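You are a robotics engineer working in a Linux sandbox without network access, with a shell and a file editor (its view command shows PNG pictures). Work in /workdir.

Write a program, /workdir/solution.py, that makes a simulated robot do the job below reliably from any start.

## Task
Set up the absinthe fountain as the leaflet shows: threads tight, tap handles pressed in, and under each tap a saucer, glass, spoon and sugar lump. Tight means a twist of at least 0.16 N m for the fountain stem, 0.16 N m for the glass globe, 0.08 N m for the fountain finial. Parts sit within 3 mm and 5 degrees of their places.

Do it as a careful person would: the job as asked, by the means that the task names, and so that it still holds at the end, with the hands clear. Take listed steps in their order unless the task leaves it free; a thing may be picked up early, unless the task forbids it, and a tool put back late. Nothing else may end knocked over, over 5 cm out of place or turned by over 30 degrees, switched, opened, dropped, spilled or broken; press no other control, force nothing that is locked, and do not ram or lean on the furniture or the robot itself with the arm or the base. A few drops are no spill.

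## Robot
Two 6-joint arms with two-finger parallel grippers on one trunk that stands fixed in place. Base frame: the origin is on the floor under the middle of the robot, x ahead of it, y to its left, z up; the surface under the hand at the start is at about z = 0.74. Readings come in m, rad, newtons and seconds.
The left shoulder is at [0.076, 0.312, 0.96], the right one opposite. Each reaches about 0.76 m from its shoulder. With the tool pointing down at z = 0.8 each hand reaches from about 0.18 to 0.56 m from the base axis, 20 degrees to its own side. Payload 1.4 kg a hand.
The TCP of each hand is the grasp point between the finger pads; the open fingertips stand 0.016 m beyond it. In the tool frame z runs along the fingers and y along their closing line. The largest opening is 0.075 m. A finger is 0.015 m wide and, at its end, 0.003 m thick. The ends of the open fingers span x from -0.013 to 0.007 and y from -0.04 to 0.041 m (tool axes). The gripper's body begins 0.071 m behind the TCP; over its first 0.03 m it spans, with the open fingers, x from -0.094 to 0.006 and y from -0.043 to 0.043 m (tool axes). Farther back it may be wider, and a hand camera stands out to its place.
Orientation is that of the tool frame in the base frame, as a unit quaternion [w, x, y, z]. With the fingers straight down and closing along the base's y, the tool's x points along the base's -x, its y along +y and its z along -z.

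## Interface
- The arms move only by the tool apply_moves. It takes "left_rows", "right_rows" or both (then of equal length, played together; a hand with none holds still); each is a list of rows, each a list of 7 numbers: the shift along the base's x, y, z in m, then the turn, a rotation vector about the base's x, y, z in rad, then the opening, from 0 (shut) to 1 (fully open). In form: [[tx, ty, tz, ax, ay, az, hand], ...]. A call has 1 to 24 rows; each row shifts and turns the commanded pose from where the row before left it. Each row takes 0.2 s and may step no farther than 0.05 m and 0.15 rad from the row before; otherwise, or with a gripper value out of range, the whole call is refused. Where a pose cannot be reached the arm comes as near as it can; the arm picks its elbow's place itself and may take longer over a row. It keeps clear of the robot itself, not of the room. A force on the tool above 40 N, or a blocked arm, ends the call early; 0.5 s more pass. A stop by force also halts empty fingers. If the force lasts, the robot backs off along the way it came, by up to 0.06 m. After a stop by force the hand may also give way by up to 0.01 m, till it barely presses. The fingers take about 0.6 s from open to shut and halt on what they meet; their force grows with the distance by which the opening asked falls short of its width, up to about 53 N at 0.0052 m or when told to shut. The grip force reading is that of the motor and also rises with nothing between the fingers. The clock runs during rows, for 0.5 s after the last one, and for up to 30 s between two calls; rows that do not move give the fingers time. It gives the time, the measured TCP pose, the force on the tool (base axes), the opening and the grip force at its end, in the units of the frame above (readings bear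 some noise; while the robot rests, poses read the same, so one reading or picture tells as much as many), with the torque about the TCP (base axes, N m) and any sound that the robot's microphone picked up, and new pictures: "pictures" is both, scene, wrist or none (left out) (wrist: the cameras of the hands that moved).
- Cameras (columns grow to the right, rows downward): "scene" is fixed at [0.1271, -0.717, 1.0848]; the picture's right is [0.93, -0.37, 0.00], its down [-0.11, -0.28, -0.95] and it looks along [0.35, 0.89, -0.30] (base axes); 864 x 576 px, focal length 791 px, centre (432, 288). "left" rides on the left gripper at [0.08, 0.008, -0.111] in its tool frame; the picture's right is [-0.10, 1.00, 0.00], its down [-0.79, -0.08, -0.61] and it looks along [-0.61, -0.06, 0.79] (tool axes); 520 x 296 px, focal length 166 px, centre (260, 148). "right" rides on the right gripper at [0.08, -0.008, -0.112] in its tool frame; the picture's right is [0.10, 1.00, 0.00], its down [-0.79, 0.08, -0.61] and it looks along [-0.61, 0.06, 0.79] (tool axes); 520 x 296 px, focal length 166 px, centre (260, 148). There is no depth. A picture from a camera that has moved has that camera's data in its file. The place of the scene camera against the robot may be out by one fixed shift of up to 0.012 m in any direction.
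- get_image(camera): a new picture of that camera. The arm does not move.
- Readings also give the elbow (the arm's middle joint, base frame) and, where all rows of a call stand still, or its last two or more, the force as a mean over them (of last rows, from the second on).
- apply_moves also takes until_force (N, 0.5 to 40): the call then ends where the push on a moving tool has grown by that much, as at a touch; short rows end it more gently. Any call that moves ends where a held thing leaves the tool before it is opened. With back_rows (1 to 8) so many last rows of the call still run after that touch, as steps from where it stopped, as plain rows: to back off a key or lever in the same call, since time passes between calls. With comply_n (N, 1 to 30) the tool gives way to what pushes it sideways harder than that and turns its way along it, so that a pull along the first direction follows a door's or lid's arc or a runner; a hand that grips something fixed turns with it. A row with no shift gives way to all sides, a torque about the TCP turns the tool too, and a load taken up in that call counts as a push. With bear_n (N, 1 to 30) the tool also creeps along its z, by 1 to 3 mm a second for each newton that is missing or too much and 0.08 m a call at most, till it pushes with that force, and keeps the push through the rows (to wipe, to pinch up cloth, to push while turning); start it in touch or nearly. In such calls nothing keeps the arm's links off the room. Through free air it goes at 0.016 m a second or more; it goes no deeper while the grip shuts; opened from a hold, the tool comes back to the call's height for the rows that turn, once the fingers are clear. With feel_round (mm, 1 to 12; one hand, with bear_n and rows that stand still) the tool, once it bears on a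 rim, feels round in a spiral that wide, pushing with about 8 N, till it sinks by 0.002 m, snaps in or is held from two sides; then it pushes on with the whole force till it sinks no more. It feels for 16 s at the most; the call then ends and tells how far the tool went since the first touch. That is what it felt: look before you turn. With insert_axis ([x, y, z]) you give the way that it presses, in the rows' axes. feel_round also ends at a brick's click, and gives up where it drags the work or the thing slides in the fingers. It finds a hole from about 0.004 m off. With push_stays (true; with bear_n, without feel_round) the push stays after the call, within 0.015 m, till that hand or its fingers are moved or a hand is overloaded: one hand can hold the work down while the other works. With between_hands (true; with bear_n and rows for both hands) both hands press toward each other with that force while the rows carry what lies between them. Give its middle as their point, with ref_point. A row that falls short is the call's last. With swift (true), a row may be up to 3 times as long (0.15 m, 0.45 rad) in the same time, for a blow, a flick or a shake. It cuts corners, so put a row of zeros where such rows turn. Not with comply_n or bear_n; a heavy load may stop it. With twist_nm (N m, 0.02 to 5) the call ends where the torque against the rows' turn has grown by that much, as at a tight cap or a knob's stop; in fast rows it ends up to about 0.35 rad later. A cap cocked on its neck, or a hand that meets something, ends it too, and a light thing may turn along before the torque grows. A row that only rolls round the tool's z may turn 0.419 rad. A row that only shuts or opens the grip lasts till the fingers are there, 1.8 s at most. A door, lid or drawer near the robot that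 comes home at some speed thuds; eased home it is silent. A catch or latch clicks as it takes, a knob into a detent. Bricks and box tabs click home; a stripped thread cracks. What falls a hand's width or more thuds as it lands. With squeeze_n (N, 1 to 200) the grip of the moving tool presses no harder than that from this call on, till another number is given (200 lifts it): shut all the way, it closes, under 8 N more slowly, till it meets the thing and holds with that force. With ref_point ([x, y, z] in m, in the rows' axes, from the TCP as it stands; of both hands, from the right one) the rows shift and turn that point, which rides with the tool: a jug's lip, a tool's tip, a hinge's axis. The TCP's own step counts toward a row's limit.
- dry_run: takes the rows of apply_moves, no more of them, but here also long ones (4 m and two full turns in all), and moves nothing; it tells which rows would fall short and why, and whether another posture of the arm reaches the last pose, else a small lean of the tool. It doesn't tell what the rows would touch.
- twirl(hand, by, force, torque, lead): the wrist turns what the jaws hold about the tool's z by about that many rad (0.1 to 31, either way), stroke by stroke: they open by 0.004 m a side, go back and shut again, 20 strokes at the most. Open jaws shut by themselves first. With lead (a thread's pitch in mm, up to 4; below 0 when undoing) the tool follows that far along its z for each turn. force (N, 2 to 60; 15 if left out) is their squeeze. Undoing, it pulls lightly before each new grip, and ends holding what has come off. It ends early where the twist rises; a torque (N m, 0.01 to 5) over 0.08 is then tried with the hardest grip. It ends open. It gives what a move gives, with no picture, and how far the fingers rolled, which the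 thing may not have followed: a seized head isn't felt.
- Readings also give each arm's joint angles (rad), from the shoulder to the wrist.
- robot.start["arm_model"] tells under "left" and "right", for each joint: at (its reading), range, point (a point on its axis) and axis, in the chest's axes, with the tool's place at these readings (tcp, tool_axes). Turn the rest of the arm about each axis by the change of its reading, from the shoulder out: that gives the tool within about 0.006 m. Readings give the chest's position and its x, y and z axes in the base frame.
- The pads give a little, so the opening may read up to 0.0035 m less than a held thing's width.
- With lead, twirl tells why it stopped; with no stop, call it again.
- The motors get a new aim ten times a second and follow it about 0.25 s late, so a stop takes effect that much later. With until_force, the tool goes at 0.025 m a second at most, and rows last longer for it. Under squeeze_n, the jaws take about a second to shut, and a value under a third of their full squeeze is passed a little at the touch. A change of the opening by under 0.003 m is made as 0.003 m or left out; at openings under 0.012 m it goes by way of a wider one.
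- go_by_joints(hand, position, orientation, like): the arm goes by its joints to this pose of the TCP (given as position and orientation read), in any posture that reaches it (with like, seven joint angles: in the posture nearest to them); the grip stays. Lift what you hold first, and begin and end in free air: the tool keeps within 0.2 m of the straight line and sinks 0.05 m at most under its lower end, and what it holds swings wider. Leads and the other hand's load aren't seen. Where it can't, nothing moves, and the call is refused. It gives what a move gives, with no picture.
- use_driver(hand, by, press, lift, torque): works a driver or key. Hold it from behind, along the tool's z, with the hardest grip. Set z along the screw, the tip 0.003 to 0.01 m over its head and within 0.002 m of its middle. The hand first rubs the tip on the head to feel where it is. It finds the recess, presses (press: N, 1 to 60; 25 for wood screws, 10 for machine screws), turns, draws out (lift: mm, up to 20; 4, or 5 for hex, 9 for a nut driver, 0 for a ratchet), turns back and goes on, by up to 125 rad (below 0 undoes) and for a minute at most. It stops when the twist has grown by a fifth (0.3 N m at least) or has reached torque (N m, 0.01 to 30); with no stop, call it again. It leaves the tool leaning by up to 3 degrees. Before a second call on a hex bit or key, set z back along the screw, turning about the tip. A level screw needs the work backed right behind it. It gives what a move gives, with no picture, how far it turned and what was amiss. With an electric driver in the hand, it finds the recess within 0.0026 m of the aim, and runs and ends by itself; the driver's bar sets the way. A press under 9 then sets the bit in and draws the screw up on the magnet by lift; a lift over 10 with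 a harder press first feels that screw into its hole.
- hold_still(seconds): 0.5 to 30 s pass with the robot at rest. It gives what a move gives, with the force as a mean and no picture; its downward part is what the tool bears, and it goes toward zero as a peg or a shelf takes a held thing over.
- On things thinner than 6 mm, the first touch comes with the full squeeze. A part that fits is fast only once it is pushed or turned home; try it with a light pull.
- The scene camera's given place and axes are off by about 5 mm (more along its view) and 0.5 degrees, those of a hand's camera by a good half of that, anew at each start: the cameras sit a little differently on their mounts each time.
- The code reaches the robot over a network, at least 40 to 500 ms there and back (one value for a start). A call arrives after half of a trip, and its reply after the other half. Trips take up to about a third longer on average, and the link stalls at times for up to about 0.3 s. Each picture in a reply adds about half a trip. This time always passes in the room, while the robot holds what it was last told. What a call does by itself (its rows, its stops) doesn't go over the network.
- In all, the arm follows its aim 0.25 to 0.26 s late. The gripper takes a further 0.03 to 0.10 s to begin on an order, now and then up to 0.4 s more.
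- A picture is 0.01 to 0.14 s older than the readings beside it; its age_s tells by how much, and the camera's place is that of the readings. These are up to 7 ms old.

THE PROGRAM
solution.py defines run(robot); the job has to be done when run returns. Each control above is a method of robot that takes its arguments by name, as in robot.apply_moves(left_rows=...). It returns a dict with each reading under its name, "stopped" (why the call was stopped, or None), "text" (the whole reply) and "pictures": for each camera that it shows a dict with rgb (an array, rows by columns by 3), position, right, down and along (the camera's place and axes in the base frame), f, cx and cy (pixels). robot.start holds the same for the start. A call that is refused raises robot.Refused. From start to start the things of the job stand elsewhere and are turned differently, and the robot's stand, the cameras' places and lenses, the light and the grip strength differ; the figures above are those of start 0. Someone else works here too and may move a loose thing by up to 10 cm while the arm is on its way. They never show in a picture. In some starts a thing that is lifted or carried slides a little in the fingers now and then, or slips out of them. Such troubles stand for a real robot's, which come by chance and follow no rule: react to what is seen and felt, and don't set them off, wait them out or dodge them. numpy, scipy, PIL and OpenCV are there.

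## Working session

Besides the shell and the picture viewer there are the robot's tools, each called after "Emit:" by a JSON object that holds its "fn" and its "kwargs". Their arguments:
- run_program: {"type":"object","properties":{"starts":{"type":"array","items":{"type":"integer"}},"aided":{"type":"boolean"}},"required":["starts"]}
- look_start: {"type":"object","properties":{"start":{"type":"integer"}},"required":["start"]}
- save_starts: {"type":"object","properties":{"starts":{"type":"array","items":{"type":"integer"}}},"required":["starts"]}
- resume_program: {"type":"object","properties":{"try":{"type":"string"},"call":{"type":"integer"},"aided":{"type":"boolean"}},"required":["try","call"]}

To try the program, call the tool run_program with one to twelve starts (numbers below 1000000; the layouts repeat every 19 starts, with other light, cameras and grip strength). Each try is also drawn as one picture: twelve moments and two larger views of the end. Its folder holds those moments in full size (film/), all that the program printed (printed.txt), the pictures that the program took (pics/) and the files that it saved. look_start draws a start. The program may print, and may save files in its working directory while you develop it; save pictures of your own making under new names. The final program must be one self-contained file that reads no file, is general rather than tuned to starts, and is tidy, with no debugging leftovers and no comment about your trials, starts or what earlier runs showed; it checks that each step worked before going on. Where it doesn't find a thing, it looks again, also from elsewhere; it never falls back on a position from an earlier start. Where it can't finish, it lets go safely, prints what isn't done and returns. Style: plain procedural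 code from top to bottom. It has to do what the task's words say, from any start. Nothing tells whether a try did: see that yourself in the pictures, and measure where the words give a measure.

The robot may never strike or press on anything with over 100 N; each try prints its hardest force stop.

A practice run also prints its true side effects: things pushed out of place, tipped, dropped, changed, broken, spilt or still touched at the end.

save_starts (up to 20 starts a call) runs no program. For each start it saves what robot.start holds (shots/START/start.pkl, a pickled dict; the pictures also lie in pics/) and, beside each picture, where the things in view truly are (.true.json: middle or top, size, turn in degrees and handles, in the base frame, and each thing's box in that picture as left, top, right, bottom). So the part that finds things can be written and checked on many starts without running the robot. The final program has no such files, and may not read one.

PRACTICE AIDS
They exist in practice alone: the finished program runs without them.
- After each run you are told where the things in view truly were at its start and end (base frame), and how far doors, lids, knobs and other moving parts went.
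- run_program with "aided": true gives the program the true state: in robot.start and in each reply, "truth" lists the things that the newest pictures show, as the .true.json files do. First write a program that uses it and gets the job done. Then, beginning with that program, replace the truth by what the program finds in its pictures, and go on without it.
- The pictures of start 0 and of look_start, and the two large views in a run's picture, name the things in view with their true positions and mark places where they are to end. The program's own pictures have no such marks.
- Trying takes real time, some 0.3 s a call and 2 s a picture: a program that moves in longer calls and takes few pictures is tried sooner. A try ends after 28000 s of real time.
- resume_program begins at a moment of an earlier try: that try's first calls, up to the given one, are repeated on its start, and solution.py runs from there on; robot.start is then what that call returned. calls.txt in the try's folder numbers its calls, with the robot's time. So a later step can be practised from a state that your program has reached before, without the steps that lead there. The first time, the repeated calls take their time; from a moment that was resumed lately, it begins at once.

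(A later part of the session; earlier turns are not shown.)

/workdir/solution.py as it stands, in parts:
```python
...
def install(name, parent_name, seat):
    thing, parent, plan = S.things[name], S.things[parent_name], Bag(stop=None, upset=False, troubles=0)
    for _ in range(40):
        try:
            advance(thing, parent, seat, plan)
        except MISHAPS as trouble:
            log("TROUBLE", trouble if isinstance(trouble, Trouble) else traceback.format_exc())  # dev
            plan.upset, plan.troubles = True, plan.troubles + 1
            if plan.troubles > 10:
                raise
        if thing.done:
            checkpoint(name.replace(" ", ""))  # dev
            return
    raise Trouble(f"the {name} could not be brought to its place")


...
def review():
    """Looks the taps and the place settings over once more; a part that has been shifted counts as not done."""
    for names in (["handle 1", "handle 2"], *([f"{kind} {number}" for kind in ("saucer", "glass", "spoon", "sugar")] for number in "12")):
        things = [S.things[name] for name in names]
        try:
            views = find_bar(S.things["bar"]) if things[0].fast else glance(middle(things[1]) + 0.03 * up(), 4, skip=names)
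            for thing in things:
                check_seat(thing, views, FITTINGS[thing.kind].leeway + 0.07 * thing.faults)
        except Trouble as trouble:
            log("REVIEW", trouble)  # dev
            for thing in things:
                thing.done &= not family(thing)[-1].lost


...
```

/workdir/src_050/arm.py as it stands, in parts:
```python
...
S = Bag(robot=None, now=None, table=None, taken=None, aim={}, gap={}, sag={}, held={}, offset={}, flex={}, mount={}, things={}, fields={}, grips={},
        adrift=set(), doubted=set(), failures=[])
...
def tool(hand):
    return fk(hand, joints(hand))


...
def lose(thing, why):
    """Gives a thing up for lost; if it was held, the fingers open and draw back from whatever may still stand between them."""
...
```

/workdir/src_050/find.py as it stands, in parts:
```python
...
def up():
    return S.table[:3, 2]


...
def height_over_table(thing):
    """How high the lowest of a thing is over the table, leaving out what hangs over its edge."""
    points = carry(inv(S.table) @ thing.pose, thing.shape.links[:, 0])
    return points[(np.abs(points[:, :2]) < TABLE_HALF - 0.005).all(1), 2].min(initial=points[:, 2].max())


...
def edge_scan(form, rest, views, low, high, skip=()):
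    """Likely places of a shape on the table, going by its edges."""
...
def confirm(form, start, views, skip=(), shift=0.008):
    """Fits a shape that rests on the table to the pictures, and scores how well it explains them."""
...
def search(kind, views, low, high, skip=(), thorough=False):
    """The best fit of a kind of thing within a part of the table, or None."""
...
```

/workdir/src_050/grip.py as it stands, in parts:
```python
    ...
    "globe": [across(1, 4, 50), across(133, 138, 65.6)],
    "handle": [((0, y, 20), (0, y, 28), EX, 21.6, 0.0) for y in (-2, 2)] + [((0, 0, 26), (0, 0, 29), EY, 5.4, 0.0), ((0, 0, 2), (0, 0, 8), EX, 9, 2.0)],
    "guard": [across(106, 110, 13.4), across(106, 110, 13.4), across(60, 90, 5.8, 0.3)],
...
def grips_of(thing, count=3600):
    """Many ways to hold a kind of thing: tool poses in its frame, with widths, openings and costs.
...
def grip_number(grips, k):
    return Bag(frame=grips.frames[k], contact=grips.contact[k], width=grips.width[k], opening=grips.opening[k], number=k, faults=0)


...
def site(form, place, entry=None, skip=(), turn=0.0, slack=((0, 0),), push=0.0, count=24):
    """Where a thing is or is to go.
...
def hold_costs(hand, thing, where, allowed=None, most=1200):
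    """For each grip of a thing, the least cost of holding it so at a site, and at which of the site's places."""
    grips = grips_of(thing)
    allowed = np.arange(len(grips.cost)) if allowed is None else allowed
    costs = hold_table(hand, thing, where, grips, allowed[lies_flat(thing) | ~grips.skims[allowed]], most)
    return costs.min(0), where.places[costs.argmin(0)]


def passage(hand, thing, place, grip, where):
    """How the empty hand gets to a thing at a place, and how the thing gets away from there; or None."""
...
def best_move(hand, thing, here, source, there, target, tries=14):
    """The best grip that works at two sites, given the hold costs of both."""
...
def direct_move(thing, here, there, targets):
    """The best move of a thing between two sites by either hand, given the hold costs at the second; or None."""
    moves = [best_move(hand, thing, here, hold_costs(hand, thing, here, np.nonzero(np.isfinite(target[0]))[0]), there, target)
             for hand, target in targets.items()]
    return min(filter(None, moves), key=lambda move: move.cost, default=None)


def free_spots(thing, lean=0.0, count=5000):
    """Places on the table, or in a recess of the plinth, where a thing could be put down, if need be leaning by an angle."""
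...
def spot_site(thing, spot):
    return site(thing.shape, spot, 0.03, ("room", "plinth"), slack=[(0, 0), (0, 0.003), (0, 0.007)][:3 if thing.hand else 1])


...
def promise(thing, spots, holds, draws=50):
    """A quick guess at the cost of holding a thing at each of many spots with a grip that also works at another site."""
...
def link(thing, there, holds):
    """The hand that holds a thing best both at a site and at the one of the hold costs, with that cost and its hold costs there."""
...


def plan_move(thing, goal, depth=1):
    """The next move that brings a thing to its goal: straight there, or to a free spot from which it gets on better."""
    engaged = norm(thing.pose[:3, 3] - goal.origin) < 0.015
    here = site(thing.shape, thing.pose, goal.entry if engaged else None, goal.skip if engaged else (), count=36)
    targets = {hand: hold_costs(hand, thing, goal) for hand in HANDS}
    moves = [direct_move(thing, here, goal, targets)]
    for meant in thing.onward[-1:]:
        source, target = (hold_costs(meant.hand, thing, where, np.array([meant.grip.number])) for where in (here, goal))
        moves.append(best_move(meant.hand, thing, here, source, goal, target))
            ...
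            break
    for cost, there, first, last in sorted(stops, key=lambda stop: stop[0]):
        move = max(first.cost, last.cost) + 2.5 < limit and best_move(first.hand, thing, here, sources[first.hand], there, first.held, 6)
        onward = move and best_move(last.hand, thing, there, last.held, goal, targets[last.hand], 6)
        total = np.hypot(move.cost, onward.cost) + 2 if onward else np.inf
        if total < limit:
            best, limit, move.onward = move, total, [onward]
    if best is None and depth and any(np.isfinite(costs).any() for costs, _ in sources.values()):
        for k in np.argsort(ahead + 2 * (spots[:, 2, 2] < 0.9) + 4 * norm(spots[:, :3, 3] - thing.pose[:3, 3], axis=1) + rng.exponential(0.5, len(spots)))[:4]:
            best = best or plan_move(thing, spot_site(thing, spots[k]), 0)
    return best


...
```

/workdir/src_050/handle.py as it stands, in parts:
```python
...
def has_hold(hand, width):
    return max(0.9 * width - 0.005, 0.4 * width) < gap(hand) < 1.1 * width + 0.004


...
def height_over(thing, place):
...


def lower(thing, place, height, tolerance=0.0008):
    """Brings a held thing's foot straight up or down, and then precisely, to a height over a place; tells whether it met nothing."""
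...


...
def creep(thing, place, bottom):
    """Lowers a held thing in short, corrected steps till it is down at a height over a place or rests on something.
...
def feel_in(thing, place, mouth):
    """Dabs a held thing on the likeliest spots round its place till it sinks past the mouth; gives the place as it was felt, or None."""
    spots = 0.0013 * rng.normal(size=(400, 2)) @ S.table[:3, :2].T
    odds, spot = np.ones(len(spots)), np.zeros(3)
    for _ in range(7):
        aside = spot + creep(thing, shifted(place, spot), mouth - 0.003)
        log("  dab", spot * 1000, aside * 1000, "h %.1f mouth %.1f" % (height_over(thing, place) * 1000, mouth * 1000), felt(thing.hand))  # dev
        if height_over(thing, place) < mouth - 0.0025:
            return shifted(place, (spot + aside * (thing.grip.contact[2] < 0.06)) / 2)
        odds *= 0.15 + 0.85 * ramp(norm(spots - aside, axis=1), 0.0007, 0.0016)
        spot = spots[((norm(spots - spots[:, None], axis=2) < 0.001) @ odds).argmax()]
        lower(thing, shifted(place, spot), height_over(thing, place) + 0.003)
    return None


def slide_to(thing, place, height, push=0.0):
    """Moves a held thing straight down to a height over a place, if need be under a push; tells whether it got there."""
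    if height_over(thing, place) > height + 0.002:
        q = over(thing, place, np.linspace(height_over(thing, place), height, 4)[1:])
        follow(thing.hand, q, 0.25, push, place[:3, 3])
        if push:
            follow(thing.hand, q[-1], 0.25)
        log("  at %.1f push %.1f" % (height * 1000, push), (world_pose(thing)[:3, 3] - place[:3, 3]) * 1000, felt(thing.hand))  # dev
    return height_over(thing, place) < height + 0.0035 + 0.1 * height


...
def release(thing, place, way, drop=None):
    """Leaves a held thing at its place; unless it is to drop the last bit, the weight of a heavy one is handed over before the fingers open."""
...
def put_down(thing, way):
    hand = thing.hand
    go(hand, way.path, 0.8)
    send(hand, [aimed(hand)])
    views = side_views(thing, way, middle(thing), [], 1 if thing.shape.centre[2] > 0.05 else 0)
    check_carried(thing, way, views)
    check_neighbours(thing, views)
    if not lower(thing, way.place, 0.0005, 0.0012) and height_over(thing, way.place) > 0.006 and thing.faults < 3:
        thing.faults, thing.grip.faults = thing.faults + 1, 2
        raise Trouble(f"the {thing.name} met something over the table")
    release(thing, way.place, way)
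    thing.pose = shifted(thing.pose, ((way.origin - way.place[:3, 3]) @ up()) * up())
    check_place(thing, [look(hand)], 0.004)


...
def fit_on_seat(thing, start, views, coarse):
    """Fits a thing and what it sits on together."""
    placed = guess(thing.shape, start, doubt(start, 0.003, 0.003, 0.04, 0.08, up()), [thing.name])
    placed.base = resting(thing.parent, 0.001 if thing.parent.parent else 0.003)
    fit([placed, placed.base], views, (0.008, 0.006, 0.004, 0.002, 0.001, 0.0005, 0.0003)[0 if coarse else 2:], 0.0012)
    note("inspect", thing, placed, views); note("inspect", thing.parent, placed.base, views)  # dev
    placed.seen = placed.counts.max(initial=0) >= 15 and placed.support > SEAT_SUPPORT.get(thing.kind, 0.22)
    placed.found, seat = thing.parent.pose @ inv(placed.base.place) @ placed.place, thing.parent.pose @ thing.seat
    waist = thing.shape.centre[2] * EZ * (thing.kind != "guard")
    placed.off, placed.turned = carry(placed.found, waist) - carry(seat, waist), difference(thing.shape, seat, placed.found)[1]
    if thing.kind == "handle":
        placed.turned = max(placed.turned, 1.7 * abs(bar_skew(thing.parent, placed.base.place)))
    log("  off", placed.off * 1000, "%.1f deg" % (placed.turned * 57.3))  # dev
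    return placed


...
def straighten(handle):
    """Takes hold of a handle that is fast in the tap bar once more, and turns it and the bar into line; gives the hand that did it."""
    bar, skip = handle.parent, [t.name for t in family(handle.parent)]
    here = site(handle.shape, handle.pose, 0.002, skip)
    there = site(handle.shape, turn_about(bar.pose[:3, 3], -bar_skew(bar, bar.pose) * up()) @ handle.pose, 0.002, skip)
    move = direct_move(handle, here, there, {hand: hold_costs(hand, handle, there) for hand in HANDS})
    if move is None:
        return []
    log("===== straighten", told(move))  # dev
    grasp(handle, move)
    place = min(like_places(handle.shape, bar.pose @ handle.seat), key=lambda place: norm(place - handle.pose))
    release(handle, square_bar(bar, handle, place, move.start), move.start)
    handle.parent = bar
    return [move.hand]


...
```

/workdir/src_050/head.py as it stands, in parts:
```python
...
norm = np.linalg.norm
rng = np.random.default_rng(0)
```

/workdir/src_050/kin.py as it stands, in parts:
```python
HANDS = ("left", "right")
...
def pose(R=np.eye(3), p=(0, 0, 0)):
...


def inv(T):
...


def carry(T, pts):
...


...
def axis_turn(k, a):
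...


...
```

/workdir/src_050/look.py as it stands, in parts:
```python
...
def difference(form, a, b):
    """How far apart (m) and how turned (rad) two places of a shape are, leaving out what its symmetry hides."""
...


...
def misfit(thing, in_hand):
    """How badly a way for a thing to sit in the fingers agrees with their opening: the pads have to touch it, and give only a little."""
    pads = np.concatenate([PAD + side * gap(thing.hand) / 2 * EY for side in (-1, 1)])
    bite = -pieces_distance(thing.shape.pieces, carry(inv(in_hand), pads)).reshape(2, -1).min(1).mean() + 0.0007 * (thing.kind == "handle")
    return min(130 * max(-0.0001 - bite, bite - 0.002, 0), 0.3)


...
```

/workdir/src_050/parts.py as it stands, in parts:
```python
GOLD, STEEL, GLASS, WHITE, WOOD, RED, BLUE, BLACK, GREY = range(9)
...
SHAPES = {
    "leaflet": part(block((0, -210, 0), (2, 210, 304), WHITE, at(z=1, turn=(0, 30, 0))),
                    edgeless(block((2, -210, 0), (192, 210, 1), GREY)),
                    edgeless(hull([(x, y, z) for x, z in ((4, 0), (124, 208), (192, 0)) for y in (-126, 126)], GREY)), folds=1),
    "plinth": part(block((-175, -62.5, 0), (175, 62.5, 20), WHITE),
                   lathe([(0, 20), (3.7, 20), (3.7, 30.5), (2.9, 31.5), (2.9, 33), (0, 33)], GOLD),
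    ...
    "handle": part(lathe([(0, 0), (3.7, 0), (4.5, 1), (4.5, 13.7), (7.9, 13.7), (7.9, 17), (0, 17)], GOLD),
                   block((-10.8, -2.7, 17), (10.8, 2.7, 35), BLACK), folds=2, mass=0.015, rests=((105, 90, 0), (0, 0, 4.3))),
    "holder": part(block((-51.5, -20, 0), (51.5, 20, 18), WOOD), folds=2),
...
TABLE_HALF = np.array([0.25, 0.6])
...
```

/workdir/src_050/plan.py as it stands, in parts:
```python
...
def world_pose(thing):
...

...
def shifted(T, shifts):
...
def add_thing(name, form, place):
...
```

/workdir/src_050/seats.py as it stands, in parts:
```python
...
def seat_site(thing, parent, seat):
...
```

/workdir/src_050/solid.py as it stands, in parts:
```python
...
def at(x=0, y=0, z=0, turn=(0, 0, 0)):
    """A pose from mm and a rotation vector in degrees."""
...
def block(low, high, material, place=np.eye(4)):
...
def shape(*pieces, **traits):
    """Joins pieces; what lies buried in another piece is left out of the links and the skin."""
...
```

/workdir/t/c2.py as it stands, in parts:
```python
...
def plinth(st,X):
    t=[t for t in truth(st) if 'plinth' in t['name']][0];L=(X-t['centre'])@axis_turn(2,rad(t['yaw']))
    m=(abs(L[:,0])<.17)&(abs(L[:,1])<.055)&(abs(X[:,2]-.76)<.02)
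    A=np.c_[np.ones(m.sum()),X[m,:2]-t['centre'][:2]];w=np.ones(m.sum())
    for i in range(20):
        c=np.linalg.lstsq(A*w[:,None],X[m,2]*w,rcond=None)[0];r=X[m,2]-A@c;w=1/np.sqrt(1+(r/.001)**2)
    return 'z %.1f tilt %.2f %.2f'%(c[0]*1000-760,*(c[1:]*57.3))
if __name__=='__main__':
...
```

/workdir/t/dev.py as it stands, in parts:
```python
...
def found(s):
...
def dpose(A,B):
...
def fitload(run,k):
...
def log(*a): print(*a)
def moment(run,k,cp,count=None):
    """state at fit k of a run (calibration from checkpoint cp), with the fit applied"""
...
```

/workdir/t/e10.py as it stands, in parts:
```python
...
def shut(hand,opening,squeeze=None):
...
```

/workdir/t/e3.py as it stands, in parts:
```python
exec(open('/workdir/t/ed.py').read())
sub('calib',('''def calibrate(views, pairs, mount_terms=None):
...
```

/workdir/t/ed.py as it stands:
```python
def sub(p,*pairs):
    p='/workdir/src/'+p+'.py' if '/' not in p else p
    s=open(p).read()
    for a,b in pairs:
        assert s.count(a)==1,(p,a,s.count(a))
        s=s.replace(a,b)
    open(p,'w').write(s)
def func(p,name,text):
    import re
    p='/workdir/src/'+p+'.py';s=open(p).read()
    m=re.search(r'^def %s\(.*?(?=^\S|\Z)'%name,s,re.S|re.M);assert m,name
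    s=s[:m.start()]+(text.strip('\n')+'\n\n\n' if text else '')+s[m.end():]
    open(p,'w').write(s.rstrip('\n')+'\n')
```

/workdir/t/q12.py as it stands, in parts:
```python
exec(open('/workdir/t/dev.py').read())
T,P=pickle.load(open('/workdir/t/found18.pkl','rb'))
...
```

```bash
cd /workdir; cat > /tmp/e.py <<'E'
exec(open('/workdir/t/ed.py').read())
sub('parts',('block((-10.8, -2.7, 17), (10.8, 2.7, 35), BLACK), folds=2, mass=0.015, rests=((105, 90, 0), (0, 0, 4.3))),',
 'block((-11.4, -2.7, 17), (11.4, 2.7, 35), BLACK), folds=2, mass=0.015,\n                   rests=((105, 90, 0), (0, 0, 4.3), (90, 0, 0), (67, 0, 0))),'))
sub('grip',('EX, 21.6, 0.0) for y in (-2, 2)]','EX, 22.8, 0.0) for y in (-2, 2)]'))
sub('look',('.min(1).mean() + 0.0007 * (thing.kind == "handle")','.min(1).mean()'))
sub('handle',
 ('max(0.9 * width - 0.005, 0.4 * width)','max(0.9 * width - 0.003, 0.4 * width)'),
 ('max(placed.turned, 1.7 * abs(','max(0.6 * placed.turned, 1.7 * abs('),
 ('''def slide_to(''','''def feel_rim(thing, place, mouth):
    """Rests a held thing on the rim beside its place, and learns from the height how far it has slid down in the fingers."""
    beside, clear = shifted(place, 0.004 * S.table[:3, 1]), height_over(thing, place) + 0.006
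    for spot in (place, beside):
        lower(thing, spot, clear)
    creep(thing, beside, mouth - 0.001)
    slid = np.clip(height_over(thing, place) - mouth, 0, 0.008)
    log("  rim, slid %.1f" % (slid * 1000))  # dev
    thing.in_hand = inv(tool(thing.hand)) @ shifted(world_pose(thing), -slid * up())
    for spot in (beside, place):
        lower(thing, spot, mouth + 0.003)


def slide_to('''),
 ('''thing.grip.contact[2] < 0.06
    for height in''','''thing.grip.contact[2] < 0.06
    if felt_place is None:
        feel_rim(thing, place, mouth)
        felt_place = feel_in(thing, place, mouth)
    for height in'''),
 ('''gives the hand that did it."""
''','''gives the hand that did it.

    A grip across the handle's faces is the last choice, since the fingers push the bar round as they shut.
    """
'''),
 ('''    move = direct_move(handle, here, there, {hand: hold_costs(hand, handle, there) for hand in HANDS})
''','''    holds, narrow = {hand: hold_costs(hand, handle, there) for hand in HANDS}, grips_of(handle).width < 0.02
    move = direct_move(handle, here, there, {hand: (costs + 6 * narrow, places) for hand, (costs, places) in holds.items()})
'''))
E
python3 /tmp/e.py; cat > /tmp/h3.py <<'E'
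exec(open('/workdir/t/dev.py').read())
for k in (121,125):
    f,th,V=fitload('050_start85',k);th.lost=True
    c=carry(inv(S.table)@f.place,th.shape.centre)[:2]
    for i,rest in enumerate(th.shape.rests):
        near=edge_scan(th.shape,rest,V,c-.012,c+.012,[th.name])
        R=[confirm(th.shape,s,V,[th.name],.004) for _,s in near[:2]];r=max(R,key=lambda r:r.score)
        print(k,i,'%.2f %.2f'%(r.score,r.support),dpose(r.start,r.place))
    t=time.time();r=search('handle',V,c-.12,c+.12,[th.name]);print('search',r.score,np.degrees(np.arccos(r.place[2,2])),r.place[2,:3],time.time()-t)
f,th,V=fitload('050_start85',119);c=carry(inv(S.table)@f.place,th.shape.centre)[:2];th.lost=True
r=search('handle',V,c-.12,c+.12,[th.name]);print('flat search',r.score,np.degrees(np.arccos(r.place[2,2])),r.place[2,:3])
E
python3 /tmp/h3.py & cat > /tmp/h4.py <<'E'
exec(open('/workdir/t/dev.py').read())
for s in range(int(sys.argv[1]),19,2):
    found(s);old=[S.things.pop(n).pose for n in('handle 1','handle 2')]
    for n in ['spoon 1','spoon 2','globe','glass 1','glass 2','guard','sugar 1','sugar 2','room']: S.things.pop(n,0)
    out=[];t=time.time()
    for n in('handle 1','handle 2'):
        r=search('handle',S.views,-TABLE_HALF-.02,TABLE_HALF+.02);add_thing(n,SHAPES['handle'],r.place)
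        d=min(difference(SHAPES['handle'],o,r.place) for o in old);out.append('%.2f %.1fmm %.1fdeg'%(r.score,d[0]*1000,d[1]*57.3))
    print(s,out,'%.1fs'%(time.time()-t),flush=True)
E
timeout 250 python3 /tmp/h4.py 0; wait
```

```text
121 0 0.30 0.24 d[-1.3 -0.4  0.8] r[ 0.06  0.79 -1.72]
121 1 0.17 0.15 d[0.2 0.6 0.6] r[0.03 0.08 2.69]
121 2 0.60 0.44 d[-0.4 -2.3  0.1] r[ 0.53 -0.38 -4.78]
121 3 0.23 0.22 d[-0.3 -2.5  0.2] r[-0.46 -2.23 -5.68]
search 0.6084575189105769 89.39273427689935 [-1.    -0.007  0.011] 1.6115727424621582
125 0 0.28 0.22 d[-1.   0.7  1. ] r[ 1.32 -0.46  7.22]
125 1 0.20 0.16 d[ 0.2 -0.5 -0.9] r[ 0.08 -0.    3.76]
125 2 0.60 0.46 d[1.  3.2 0.3] r[-0.61  0.3   8.36]
125 3 0.27 0.23 d[-0.8 -2.6  0.5] r[-0.28 -2.23 -5.24]
search 0.6083366772081453 89.06584235916995 [-1.     0.018  0.016] 1.6970880031585693
flat search 0.672474318965104 103.82186705627517 [ 0.004  0.971 -0.239]
0 ['0.58 0.2mm 0.7deg', '0.53 0.2mm 1.0deg'] 16.1s
2 ['0.59 0.3mm 0.4deg', '0.45 0.1mm 0.6deg'] 13.8s
4 ['0.56 0.2mm 0.5deg', '0.30 0.4mm 4.0deg'] 16.8s
6 ['0.41 0.2mm 0.9deg', '0.41 0.3mm 0.6deg'] 15.4s
8 ['0.47 0.1mm 0.4deg', '0.46 0.3mm 0.7deg'] 17.0s
10 ['0.51 0.2mm 0.5deg', '0.45 0.7mm 0.7deg'] 16.0s
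12 ['0.46 0.0mm 0.7deg', '0.44 0.1mm 1.5deg'] 16.8s
14 ['0.41 0.3mm 0.8deg', '0.38 0.2mm 1.4deg'] 15.6s
16 ['0.58 0.1mm 1.3deg', '0.51 0.1mm 0.7deg'] 17.5s
18 ['0.43 0.6mm 0.7deg', '0.43 0.1mm 0.6deg'] 17.4s
```

```bash
cd /workdir; cat > /tmp/e.py <<'E'
exec(open('/workdir/t/ed.py').read())
sub('parts',(', (90, 0, 0), (67, 0, 0))),',', (90, 0, 0))),'))
E
python3 /tmp/e.py; cat t/q7.py | head -30; (timeout 200 python3 /tmp/h4.py 1 > /tmp/o1.txt &) ; cat > /tmp/h5.py <<'E'
exec(open('/workdir/t/dev.py').read())
def log(*a): pass
def show(m): return m and (m.hand,round(m.cost,1),(m.grip.contact*1000).round(),round(m.grip.width*1000),round(m.grip.opening*1000),m.site is goal,len(m.onward))
f,th,V=moment('050_start85',121,'handle1');th.lost=True
for t in S.things.values():
    if t.kind=='handle': t.shape=SHAPES['handle']
S.grips.clear()
c=carry(inv(S.table)@f.place,th.shape.centre)[:2]
th.pose=search('handle',V,c-.12,c+.12,[th.name]).place;th.lost=False;th.onward=[]
goal=seat_site(th,S.things['bar'],at(-86,0,8.7))
for i in range(2):
    t=time.time();print('edge',show(plan_move(th,goal)),time.time()-t);S.grips.clear()
f,th,V=moment('050_start85',149,'handle1');th.parent=None;th.onward=[]
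goal=seat_site(th,S.things['bar'],at(-86,0,8.7))
print(dpose(goal.places[0],th.pose))
t=time.time();print('socket',show(plan_move(th,goal)),time.time()-t)
here=site(th.shape,th.pose,goal.entry,goal.skip,count=36)
for h in HANDS:
    c,p=hold_costs(h,th,here);print(h,np.isfinite(c).sum(),np.isfinite(hold_costs(h,th,goal)[0]).sum())
    for k in np.argsort(c)[:3]:
        if np.isfinite(c[k]): print(c[k],bool(passage(h,th,p[k],grip_number(grips_of(th),k),here)))
E
timeout 200 python3 /tmp/h5.py; sleep 45; cat /tmp/o1.txt
```

```text
exec(open('/workdir/t/dev.py').read())
import resource
def told(m):
    p=lambda w:np.degrees(np.arcsin(-(w.place@m.grip.frame)[2,2]))
    return '%s c%.1f at %s w%.0f/%.0f p%.0f/%.0f to %s'%(m.hand,m.cost,(m.grip.contact*1000).round(),m.grip.width*1000,m.grip.opening*1000,p(m.start),p(m.end),(m.end.place[:3,3]*1000).round())
for run in ('049_start70','049_start75','049_start67'):
    cpload(run,'handle1');J={h:rest_joints(h) for h in HANDS};joints=lambda h:J[h]
    for name in ('handle 2','handle 1'):
        S.grips={};t=S.things[name];bar=S.things['bar'];seat=[s for s in STEPS if s[0]==name][0][2];t.parent=None;t.fast=False;t.faults=1;t.onward=[]
        t.pose=shifted(bar.pose@seat,.004*up());goal=seat_site(t,bar,seat);t0=time.time();m=plan_move(t,goal)
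        q=solve(m.hand,m.end.place@m.grip.frame)[0];S.gap[m.hand]=m.grip.width
        print(run,name,told(m),m.site is goal,'push %.1f'%most_push(m.hand,q,23,m.end.place[:3,3],MAX_BRIEF_LAG),'%.1fs'%(time.time()-t0))
for run in ('049_start70','049_start78'):
    cpload(run,'end');t=S.things['handle 2'];t.lost=t.absent=False;bar=S.things['bar'];seat=[s for s in STEPS if s[0]==t.name][0][2];S.failures=[]
    for rep in range(3):
        S.grips={};t.onward=[];t0=time.time();grips_of(t,20000);goal=seat_site(t,bar,seat);m=plan_move(t,goal)
        print(run,m and told(m),m and m.site is goal,'%.1fs'%(time.time()-t0),resource.getrusage(0).ru_maxrss//1000,'MB')
edge None 3.712113618850708
edge None 3.175266981124878
d[ 0.6  0.3 -3.1] r[ -0.74  -0.91 -91.99]
socket None 3.6998846530914307
left 95 107
0.2525654539198766 True
0.47491069346775133 True
0.5636286327850643 True
right 0 0
1 ['0.44 0.2mm 0.3deg', '0.38 0.2mm 0.5deg'] 12.7s
3 ['0.46 0.2mm 0.8deg', '0.44 0.2mm 1.3deg'] 11.4s
5 ['0.48 0.4mm 0.5deg', '0.42 0.1mm 0.2deg'] 12.9s
7 ['0.49 0.1mm 0.8deg', '0.43 0.1mm 0.8deg'] 12.3s
```

```bash
cd /workdir; cat > /tmp/h6.py <<'E'
exec(open('/workdir/t/dev.py').read())
def log(*a): pass
def show(m): return m and (m.hand,round(m.cost,1),(m.grip.contact*1000).round(),round(m.grip.width*1000),round(m.grip.opening*1000),m.site is goal,len(m.onward))
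def dbg(th,here):
    G=grips_of(th);spots=free_spots(th);print('spots',len(spots),'held',S.held,th.pose[:3,3])
    for h in HANDS:
        c,p=hold_costs(h,th,here);g=hold_costs(h,th,goal)[0];ok=np.isfinite(c)
        print(h,'here',{w:int((ok&(np.round(G.width*1000)==w)).sum()) for w in set(np.round(G.width[ok]*1000))},'goal',{w:int((np.isfinite(g)&(np.round(G.width*1000)==w)).sum()) for w in set(np.round(G.width[np.isfinite(g)]*1000))})
        print('  approach here',np.percentile(G.frames[ok][:,2,2],[0,25,50,75,100]) if ok.any() else 0,'goal',np.percentile(G.frames[np.isfinite(g)][:,2,2],[0,25,50,75,100]) if np.isfinite(g).any() else 0)
        print('  promise',np.isfinite(promise(th,spots,{h:(c,p)})).sum())
f,th,V=moment('050_start85',121,'handle1');th.lost=True
S.grips.clear()
c=carry(inv(S.table)@f.place,th.shape.centre)[:2]
th.pose=search('handle',V,c-.12,c+.12,[th.name]).place;th.lost=False;th.onward=[]
goal=seat_site(th,S.things['bar'],at(-86,0,8.7));print(height_over_table(th))
dbg(th,site(th.shape,th.pose,count=36))
f,th,V=moment('050_start85',149,'handle1');th.parent=None;th.onward=[]
goal=seat_site(th,S.things['bar'],at(-86,0,8.7))
dbg(th,site(th.shape,th.pose,goal.entry,goal.skip,count=36))
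E
timeout 200 python3 /tmp/h6.py; cat /tmp/o1.txt | tail -5
```

```text
-9.361845681737056e-05
spots 1000 held {'left': None, 'right': None} [0.354 0.622 0.751]
left here {np.float64(8.0): 3, np.float64(5.0): 76, np.float64(6.0): 1, np.float64(7.0): 7} goal {np.float64(23.0): 125}
  approach here [-0.787 -0.531 -0.342 -0.204  0.01 ] goal [-0.469 -0.221 -0.098  0.01   0.17 ]
  promise 0
right here {} goal {}
  approach here 0 goal 0
  promise 0
spots 1000 held {'left': None, 'right': None} [0.417 0.367 0.977]
left here {np.float64(8.0): 2, np.float64(5.0): 86, np.float64(6.0): 1, np.float64(7.0): 4} goal {np.float64(23.0): 107}
  approach here [-0.82  -0.497 -0.299 -0.062  0.168] goal [-0.469 -0.248 -0.134 -0.031  0.17 ]
  promise 0
right here {} goal {}
  approach here 0 goal 0
  promise 0
3 ['0.46 0.2mm 0.8deg', '0.44 0.2mm 1.3deg'] 11.4s
5 ['0.48 0.4mm 0.5deg', '0.42 0.1mm 0.2deg'] 12.9s
7 ['0.49 0.1mm 0.8deg', '0.43 0.1mm 0.8deg'] 12.3s
9 ['0.51 0.1mm 0.9deg', '0.46 0.3mm 0.9deg'] 13.1s
11 ['0.55 0.2mm 0.7deg', '0.46 0.2mm 0.8deg'] 11.7s
```

```bash
cd /workdir; cat > /tmp/e.py <<'E'
exec(open('/workdir/t/ed.py').read())
sub('grip',('''        for k in np.argsort(ahead + 2 * (spots[:, 2, 2] < 0.9) + 4 * norm(spots[:, :3, 3] - thing.pose[:3, 3], axis=1) + rng.exponential(0.5, len(spots)))[:4]:
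            best = best or plan_move(thing, spot_site(thing, spots[k]), 0)
''','''        cost = ahead + 2 * (spots[:, 2, 2] < 0.9) + 4 * norm(spots[:, :3, 3] - thing.pose[:3, 3], axis=1)
        for spot in spots[np.argsort(cost + rng.exponential(0.5, len(spots)))[:4]]:
            best = best or plan_move(thing, spot_site(thing, spot), 0)
        if thing.kind == "handle":
            best = best or tipping_move(thing, here, sources, spots)
'''),
('''def plan_move(''','''def tipping_move(handle, here, sources, spots):
    """A move that lets a handle go half rolled over, so that it tips flat and can be taken by its edges; or None."""
    spots = shifted(spots @ pose(axis_turn(2, rng.choice([-0.7, 0.7], len(spots)))), 0.011 * up())
    for spot in spots[np.argsort(promise(handle, spots, sources) + 4 * norm(spots[:, :3, 3] - handle.pose[:3, 3], axis=1))[:12]]:
        there = spot_site(handle, spot)
        first = link(handle, there, sources)
        move = best_move(first.hand, handle, here, sources[first.hand], there, first.held, 6)
        if move:
            return move
    return None


def plan_move('''))
sub('handle',('''    release(thing, way.place, way)
    thing.pose''','''    release(thing, way.place, way)
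    if thing.kind == "handle" and abs(way.place[2, 0]) > 0.45:
        lose(thing, "has been tipped over")
    thing.pose'''))
E
python3 /tmp/e.py; grep -n "def shifted" -A6 src/*.py | head -12; grep -n "def lose" -A10 src/arm.py; sed -i 's/len(m.onward))/len(m.onward),m.end.place[2].round(3))/' /tmp/h5.py; timeout 200 python3 /tmp/h5.py; tail -4 /tmp/o1.txt
```

```text
src/plan.py:202:def shifted(T, shifts):
src/plan.py-203-    return pose(T[:3, :3], T[:3, 3] + shifts)
src/plan.py-204-
src/plan.py-205-
src/plan.py-206-def way_out(hand, T, opening, loaded=False, skip=()):
src/plan.py-207-    """The best short straight way by which the tool gets clear from a tight place, or what it holds gets to where it can rise.
src/plan.py-208-
117:def lose(thing, why):
118-    """Gives a thing up for lost; if it was held, the fingers open and draw back from whatever may still stand between them."""
119-    thing.lost, hand = True, thing.hand
120-    if hand:
121-        let_go(thing)
122-        get_clear(hand, thing.grip.opening + 0.01)
123-        thing.pose = shifted(thing.pose, -height_over_table(thing) * up())
124-    raise Trouble(f"the {thing.name} {why}")
125-
126-
127-def send(hand, aims, gaps=None, **options):
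11 ['0.55 0.2mm 0.7deg', '0.46 0.2mm 0.8deg'] 11.7s
13 ['0.53 0.2mm 0.8deg', '0.48 0.1mm 1.3deg'] 12.4s
15 ['0.51 0.3mm 0.5deg', '0.45 0.2mm 0.3deg'] 12.0s
17 ['0.44 0.2mm 0.6deg', '0.43 0.3mm 0.5deg'] 10.8s
Traceback (most recent call last):
  File "/tmp/h5.py", line 12, in <module>
    t=time.time();print('edge',show(plan_move(th,goal)),time.time()-t);S.grips.clear()
                                    ~~~~~~~~~^^^^^^^^^
  File "/workdir/src/grip.py", line 288, in plan_move
    best = best or tipping_move(thing, here, sources, spots)
                   ~~~~~~~~~~~~^^^^^^^^^^^^^^^^^^^^^^^^^^^^^
  File "/workdir/src/grip.py", line 240, in tipping_move
    spots = shifted(spots @ pose(axis_turn(2, rng.choice([-0.7, 0.7], len(spots)))), 0.011 * up())
  File "/workdir/src/plan.py", line 203, in shifted
    return pose(T[:3, :3], T[:3, 3] + shifts)
                           ~~~~~~~~~^~~~~~~~
ValueError: operands could not be broadcast together with shapes (3,4) (3,) 
```

```bash
cd /workdir; cat > /tmp/e.py <<'E'
exec(open('/workdir/t/ed.py').read())
sub('grip',('shifted(spots @ pose(axis_turn(2, rng.choice([-0.7, 0.7], len(spots)))), 0.011 * up())','pose(p=0.011 * up()) @ spots @ pose(axis_turn(2, rng.choice([-0.7, 0.7], len(spots))))'))
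E
python3 /tmp/e.py; grep -n "def let_go" -A6 src/arm.py; sed -i 's/m.end.place\[2\].round(3))/m.end.place[2].round(3),round(carry(inv(S.table)@m.end.place,th.shape.skin)[:,2].min()*1000,1))/' /tmp/h5.py; timeout 200 python3 /tmp/h5.py
```

```text
112:def let_go(thing):
113-    thing.pose, thing.since = tool(thing.hand) @ thing.in_hand, S.now["clock"]
114-    S.held[thing.hand] = thing.hand = None
115-
116-
117-def lose(thing, why):
118-    """Gives a thing up for lost; if it was held, the fingers open and draw back from whatever may still stand between them."""
edge ('left', np.float64(3.2), array([ 0.,  0., 28.]), 5, 15, False, 0, array([ 0.619,  0.746, -0.245,  0.763]), np.float64(5.4)) 1.9682705402374268
edge ('left', np.float64(3.3), array([ 0.,  0., 27.]), 8, 22, False, 0, array([-0.617, -0.747, -0.247,  0.763]), np.float64(5.2)) 1.9041523933410645
d[ 0.6  0.3 -3.1] r[ -0.74  -0.91 -91.99]
socket ('left', np.float64(4.9), array([ 0.,  0., 29.]), 5, 19, False, 0, array([ 0.63 ,  0.729, -0.268,  0.763]), np.float64(5.4)) 2.30415940284729
left 86 111
0.3391407617463649 True
0.4750875081220358 True
0.5445292717801326 True
right 0 0
```

```bash
cd /workdir; cat > /tmp/e.py <<'E'
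exec(open('/workdir/t/ed.py').read())
sub('job',('''            if plan.troubles > 10:
                raise
''','''            if plan.troubles > 10:
                raise
            print(f"Trying the {name} again: {trouble}.")
'''),
('''            log("REVIEW", trouble)  # dev
''','''            log("REVIEW", trouble)  # dev
            print(f"To be put right: {trouble}.")
'''))
E
python3 /tmp/e.py; cat t/fin.py; python3 t/fin.py; cat > /tmp/chk.py <<'E'
import ast,builtins,symtable,re,collections
src=open('/workdir/solution.py').read();tree=ast.parse(src)
top=symtable.symtable(src,'s','exec');defined={s.get_name() for s in top.get_symbols() if s.is_assigned() or s.is_imported() or s.is_namespace()}
used=collections.Counter(n.id for n in ast.walk(tree) if isinstance(n,ast.Name) and isinstance(n.ctx,ast.Load))
def walk(t):
    for s in t.get_symbols():
        if s.is_global() and s.is_referenced() and s.get_name() not in defined and not hasattr(builtins,s.get_name()): print('UNDEFINED',t.get_name(),s.get_name())
    for c in t.get_children(): walk(c)
walk(top)
print('unused',[d for d in defined if not used[d]])
for f in ast.walk(tree):
    if isinstance(f,ast.FunctionDef):
        st={n.id for n in ast.walk(f) if isinstance(n,ast.Name) and isinstance(n.ctx,ast.Store)}|{a.arg for a in f.args.args};ld={n.id for n in ast.walk(f) if isinstance(n,ast.Name) and isinstance(n.ctx,ast.Load)}
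        if st-ld-{'_'}: print('unused local',f.name,st-ld-{'_'})
names=[n.name for n in tree.body if isinstance(n,(ast.FunctionDef,ast.ClassDef))];print('dups',[n for n,c in collections.Counter(names).items() if c>1])
L=src.split('\n');print(len(L),'lines, longest',max(map(len,L)))
for i,l in enumerate(L):
    if re.search(r'#|open\(|pickle|truth|print\(|\btrial|\bstart \d|\bruns?\b',l): print(i+1,l[:150])
E
python3 /tmp/chk.py; head -40 solution.py
```

```text
import re
mods=[open(f'/workdir/src/{m}.py').read().strip('\n') for m in open('/workdir/src/ORDER').read().split()]
out=mods[0]
for a,m in zip(mods,mods[1:]):
    out+=('\n\n\n' if m.startswith(('def ','class ')) or a.split('\n')[-1].startswith(' ') else '\n\n')+m
out='\n'.join(l for l in out.split('\n') if not l.endswith('# dev'))+'\n'
compile(out,'solution.py','exec');open('/workdir/solution.py','w').write(out);print(len(out.split('\n')),'lines')
2861 lines
unused ['_', 'run']
unused local paint_layers {'total'}
unused local paint_scan {'score'}
unused local edge_scan {'skip'}
dups []
2861 lines, longest 177
1791         runs = np.cumprod([np.roll(good, -k, 0) for k in range(18)], 0)
1792         effort = (runs * [np.roll(posture_cost(q, reach) + 0.6 * norm(torque[..., 3:], axis=-1), -k, 0) for k in range(18)]).max(0)
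1793         costs = 60 / (runs.sum(0) + 0.1) + grips.cost[some] + effort
1795             grip, count = grip_number(grips, some[k]), runs[:, start, k].sum()
2806             print(f"Trying the {name} again: {trouble}.")
2825             print(f"To be put right: {trouble}.")
2843             print(f"The {hand} hand is not at rest: {trouble}.")
2846 def run(robot):
2857         print(f"Stopped: {trouble}.")
2860     print("Not done: " + ", ".join(missing) + "." if missing else "The fountain is set up.")
"""Sets up the absinthe fountain with two arms, guided by the hand cameras."""
from itertools import islice, product
from types import SimpleNamespace as Bag

import cv2
import numpy as np
from scipy import linalg, ndimage, sparse
from scipy.spatial import ConvexHull
from scipy.spatial.transform import Rotation

cv2.setNumThreads(1)
rad = np.radians
norm = np.linalg.norm
rng = np.random.default_rng(0)

HANDS = ("left", "right")
SIDE = {"left": 1.0, "right": -1.0}
JOINTS = [0, 1, 3, 4, 5, 6]
Q_LOW = np.array([-2.583, -1.535, 0.035, -1.535, 0.035, -2.059])
Q_HIGH = np.array([3.019, 2.059, 3.054, 1.535, 3.106, 2.059])
SHOULDER_Z = 0.96
UPPER, FORE_X, FORE_Z, WRIST, PALM, CRANK = 0.264, 0.245, 0.06, 0.074, 0.1663, 0.044
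EX, EY, EZ = np.eye(3)


def unit(v):
    v = np.asarray(v, float)
    return v / np.maximum(np.linalg.norm(v, axis=-1, keepdims=True), 1e-12)


def rot(v):
    return Rotation.from_rotvec(v).as_matrix()


def rotvec(R):
    return Rotation.from_matrix(R).as_rotvec()


def pose(R=np.eye(3), p=(0, 0, 0)):
    R, p = np.asarray(R, float), np.asarray(p, float)
```

```bash
cd /workdir; cat src/arm.py | grep -v "# dev"
```

```text
STIFFNESS = np.array([80.0, 80.0, 80.0, 10.0, 10.0, 10.0])
STICTION = np.array([2.5, 3.5, 3.5, 3.5, 3.0, 2.5]) * 1e-3
LINK_MASSES = [(1, 1.47, (0, 0, 0.132)), (2, 0.98, (0.12, 0, 0.054)), (3, 0.47, (0.06, 0, 0)),
               (4, 0.4, (0, 0, 0)), (5, 0.7, (-0.035, 0, -0.09))]
LEAST_BEND = 0.36
MAX_GAP = 0.075
MAX_LAG = 0.075
MAX_LIFT_LAG = 0.088
MAX_BRIEF_LAG = 0.183

S = Bag(robot=None, now=None, table=None, taken=None, aim={}, gap={}, sag={}, held={}, offset={}, flex={}, mount={}, things={}, fields={}, grips={},
        adrift=set(), doubted=set(), failures=[])


class Trouble(Exception):
    """A step did not go as planned and has to be tried again."""


class Impasse(Exception):
    """A step cannot be done."""


MISHAPS = (Trouble, ValueError, TypeError, AttributeError, LookupError, ArithmeticError)


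def jacobian(hand, q, point=None):
    """Turn (first three rows) and shift of a point riding on the tool, for each joint."""
    frames, s = links(hand, q), SIDE[hand]
    point = frames[5][..., :3, 3] if point is None else point
    axes = np.stack([k * f[..., :3, i] for f, i, k in zip(frames, (2, 1, 1, 1, 2, 2), (-s, 1, 1, 1, s, -s))], -2)
    origins = np.stack([frames[k][..., :3, 3] for k in (0, 1, 2, 3, 4, 4)], -2)
    return np.swapaxes(np.concatenate([axes, np.cross(axes, point[..., None, :] - origins)], -1), -1, -2)


def own_torque(hand, q):
    frames, torque = links(hand, q), np.zeros(np.shape(q))
    for k, mass, centre in LINK_MASSES:
        torque[..., :k + 1] -= 9.81 * mass * jacobian(hand, q, carry(frames[k], np.array(centre, float)))[..., 5, :k + 1]
    return torque


def weight_torque(hand, q, form, places):
    return -9.81 * form.mass * jacobian(hand, q, carry(places, form.weight_at))[..., 5, :]


def load_torque(hand, q):
    held = S.held[hand]
    return weight_torque(hand, q, held.shape, fk(hand, q) @ held.in_hand) if held else np.zeros(np.shape(q))


def told_joints(hand, q, torque):
    """The joint command at which the true angles are q, under outside torques."""
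    return q - S.offset[hand] - S.flex[hand] * (own_torque(hand, q - S.offset[hand]) + torque) - torque / STIFFNESS


def read_joints(hand):
    q = np.array(S.now[hand + "_joint angles"])[JOINTS]
    J = jacobian(hand, q)[3:]
    return q + J.T @ np.linalg.solve(J @ J.T + 0.05 * np.eye(3), S.now[hand + "_position"] - fk(hand, q)[:3, 3])


def borne_torque(hand):
    """The torques that bend an arm now: its own weight, and what holds the joints off their command."""
    q = read_joints(hand)
    return own_torque(hand, q) + STIFFNESS * (q - aimed(hand))


def joints(hand):
    return read_joints(hand) + S.offset[hand] + S.flex[hand] * borne_torque(hand)


def tool(hand):
    return fk(hand, joints(hand))


def gap(hand):
    return S.now[hand + "_finger_gap"]


def call(name, **arguments):
    try:
        S.now = getattr(S.robot, name)(**arguments)
    except S.robot.Refused as refusal:
        raise Trouble(f"the robot refused a call ({refusal})")


def motor_aim(hand, q, push=0.0, point=None):
    """The joint command that holds the true joint angles q against the load, and pushes down at a point."""
    return told_joints(hand, q, load_torque(hand, q) + push * jacobian(hand, q, point)[..., 5, :]) + S.sag[hand]


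def most_push(hand, q, push, point, lag=MAX_LAG):
    """As much of a downward push as an arm can give before it counts as blocked, or its command would meet the trunk."""
    pushes, q = push * np.linspace(0, 1, 21), np.atleast_2d(q)
    aims = motor_aim(hand, q, pushes[:, None, None], point)
    lags = norm(fk(hand, aims)[..., :3, 3] - fk(hand, q)[:, :3, 3], axis=-1).max(1)
    room = trunk_room(hand, arm_balls(hand, aims[:, -1], gap(hand)))
    return pushes[((lags < lag) | (lags == lags.min())) & (room >= min(0.008, room[lags.argmin()]))][-1]


def rows_to(hand, aims, gaps):
    """Rows that lead to joint commands, rounded as the robot rounds them, and the commanded pose after them."""
    T, rows = S.aim[hand], []
    aims = aims + np.maximum(LEAST_BEND - aims[:, 2:3], 0) * (0, -0.5, 1, -0.5, 0, 0)
    for goal, opening in zip(fk(hand, np.clip(aims, Q_LOW + 0.02, Q_HIGH - 0.02)), np.broadcast_to(gaps, len(aims))):
        shift, turn = np.round([goal[:3, 3] - T[:3, 3], rotvec(goal[:3, :3] @ T[:3, :3].T)], 4)
        rows.append([*shift, *turn, np.clip(opening / MAX_GAP, 0, 1)])
        T = pose(rot(turn) @ T[:3, :3], T[:3, 3] + shift)
    return np.array(rows).tolist(), T


def let_go(thing):
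    thing.pose, thing.since = tool(thing.hand) @ thing.in_hand, S.now["clock"]
    S.held[thing.hand] = thing.hand = None


def lose(thing, why):
    """Gives a thing up for lost; if it was held, the fingers open and draw back from whatever may still stand between them."""
    thing.lost, hand = True, thing.hand
    if hand:
        let_go(thing)
        get_clear(hand, thing.grip.opening + 0.01)
        thing.pose = shifted(thing.pose, -height_over_table(thing) * up())
    raise Trouble(f"the {thing.name} {why}")


def send(hand, aims, gaps=None, **options):
    """Plays a list of joint commands, one for each row; tells why it stopped early, if it did."""
    gaps = S.gap[hand] if gaps is None else np.asarray(gaps, float)
    rows, T = rows_to(hand, np.atleast_2d(aims), gaps)
    call("apply_moves", **{hand + "_rows": rows}, pictures="none", **options)
    S.aim[hand], S.gap[hand] = T, float(np.ravel(gaps)[-1])
    stopped, held = S.now["stopped"] or "fell short" * ("short" in S.now["text"]), S.held[hand]
    if stopped:
        q, hanging = read_joints(hand), np.clip(-S.now[hand + "_force"][2] / (9.81 * held.shape.mass), 0, 1) if held else 0
        S.aim[hand], S.sag[hand] = fk(hand, q - hanging * load_torque(hand, q) / STIFFNESS), np.zeros(6)
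        S.adrift.add(hand)
    if S.taken and S.taken.kind == "handle" and S.now["text"].rfind("snap") != S.now["text"].rfind("pop"):
        S.taken.fast = S.now["text"].rfind("snap") > S.now["text"].rfind("pop")
    if held and ("left the tool" in stopped or gap(hand) < min(0.4 * held.grip.width, 0.004)):
        lose(held, "slipped out of the fingers")
    return stopped


def find_aim(hand):
    """A stop resets an arm's command; in free air that command can be told from where the arm hangs."""
    if hand in S.adrift and norm(held_back(hand, np.zeros(3))) > 0.006:
        q = read_joints(hand)
        S.aim[hand] = fk(hand, q - load_torque(hand, q) / STIFFNESS)


def held_back(hand, point):
    """How far a point on the tool is kept from where the command and the load would put it."""
    q = read_joints(hand)
    return jacobian(hand, q, carry(fk(hand, q), point))[3:] @ (aimed(hand) + load_torque(hand, q) / STIFFNESS - q)


def aimed(hand):
    return ik(hand, S.aim[hand])[0]


def follow(hand, path, speed=1.0, push=0.0, point=None):
    """Moves through true joint angles, easing in and out; speed 1 is about 0.17 m a second."""
    path = np.concatenate([aimed(hand)[None], motor_aim(hand, np.atleast_2d(path), push and most_push(hand, path, push, point), point)])
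    fine = np.concatenate([np.linspace(a, b, 12, endpoint=False) for a, b in zip(path, path[1:])] + [path[-1:]])
    T = fk(hand, fine)
    turn = np.linalg.norm(rotvec(T[1:, :3, :3] @ np.swapaxes(T[:-1, :3, :3], 1, 2)), axis=1)
    cost = np.maximum(np.linalg.norm(np.diff(T[:, :3, 3], axis=0), axis=1) / 0.034, turn / 0.135)
    far = np.r_[0, np.cumsum(np.maximum(cost, np.abs(np.diff(fine, axis=0)).max(1) / 0.16) + 1e-9)] / speed
    legs = int(np.ceil(far[-1] / 21))
    for leg in range(legs):
        count = int(np.ceil(far[-1] / legs)) + 2
        pace = np.minimum(1, np.minimum(np.arange(1, count + 1), np.arange(count, 0, -1)) / 2.5)
        at = (leg + np.cumsum(pace) / pace.sum()) * far[-1] / legs
        aims = np.stack([np.interp(at, far, fine[:, j]) for j in range(6)], 1)
        step = np.diff(np.r_[aimed(hand)[None], aims], axis=0)
        stopped = send(hand, aims + STICTION * np.tanh(np.cumsum(step[::-1], 0)[::-1] / 0.004) * (speed < 0.6))
        if stopped:
            return stopped
    return None


def nudge(hand, goal, point, step):
    """Adds a step to the joint command, and with it what a point that rides on the tool still lacks of its place at the goal."""
    q = joints(hand)
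    here = carry(fk(hand, q), point)
    J = jacobian(hand, q, here)[3:]
    lack = carry(fk(hand, goal), point) - here - J @ step
    step = step + np.r_[np.linalg.solve(J[:, :3].T @ J[:, :3] + 0.002 * np.eye(3), 0.9 * J[:, :3].T @ lack), 0, 0, 0]
    send(hand, [aimed(hand) + step * min(1, 0.04 / (np.abs(step).max() + 1e-9))] * 2)


def settle(hand, goal, point=np.zeros(3), tolerance=0.0008, tries=7):
    """Brings a point that rides on the tool precisely to where it is at the goal's true joint angles; gives up if something is in the way."""
    for turn in range(tries):
        q = joints(hand)
        miss, step = carry(fk(hand, goal), point) - carry(fk(hand, q), point), np.r_[0, 0, 0, (goal - q)[1:4].sum(), (goal - q)[4:]]
        step *= np.abs(step) > 0.012
        if norm(miss) < tolerance * (1 + turn / 10) and np.abs(step).max() < 0.025:
            break
        if held_back(hand, point) @ unit(miss) > 0.011:
            follow(hand, q, 0.25)
            return False
        nudge(hand, goal, point, step)
    S.sag[hand] = S.sag[hand] + aimed(hand) - motor_aim(hand, goal)
    return True
```

```bash
cd /workdir; cp -r src src_051; cp solution.py final_051.py; df -h /workdir | tail -1
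```

```text
/dev/vda        252G   19G   63G  23% /
```

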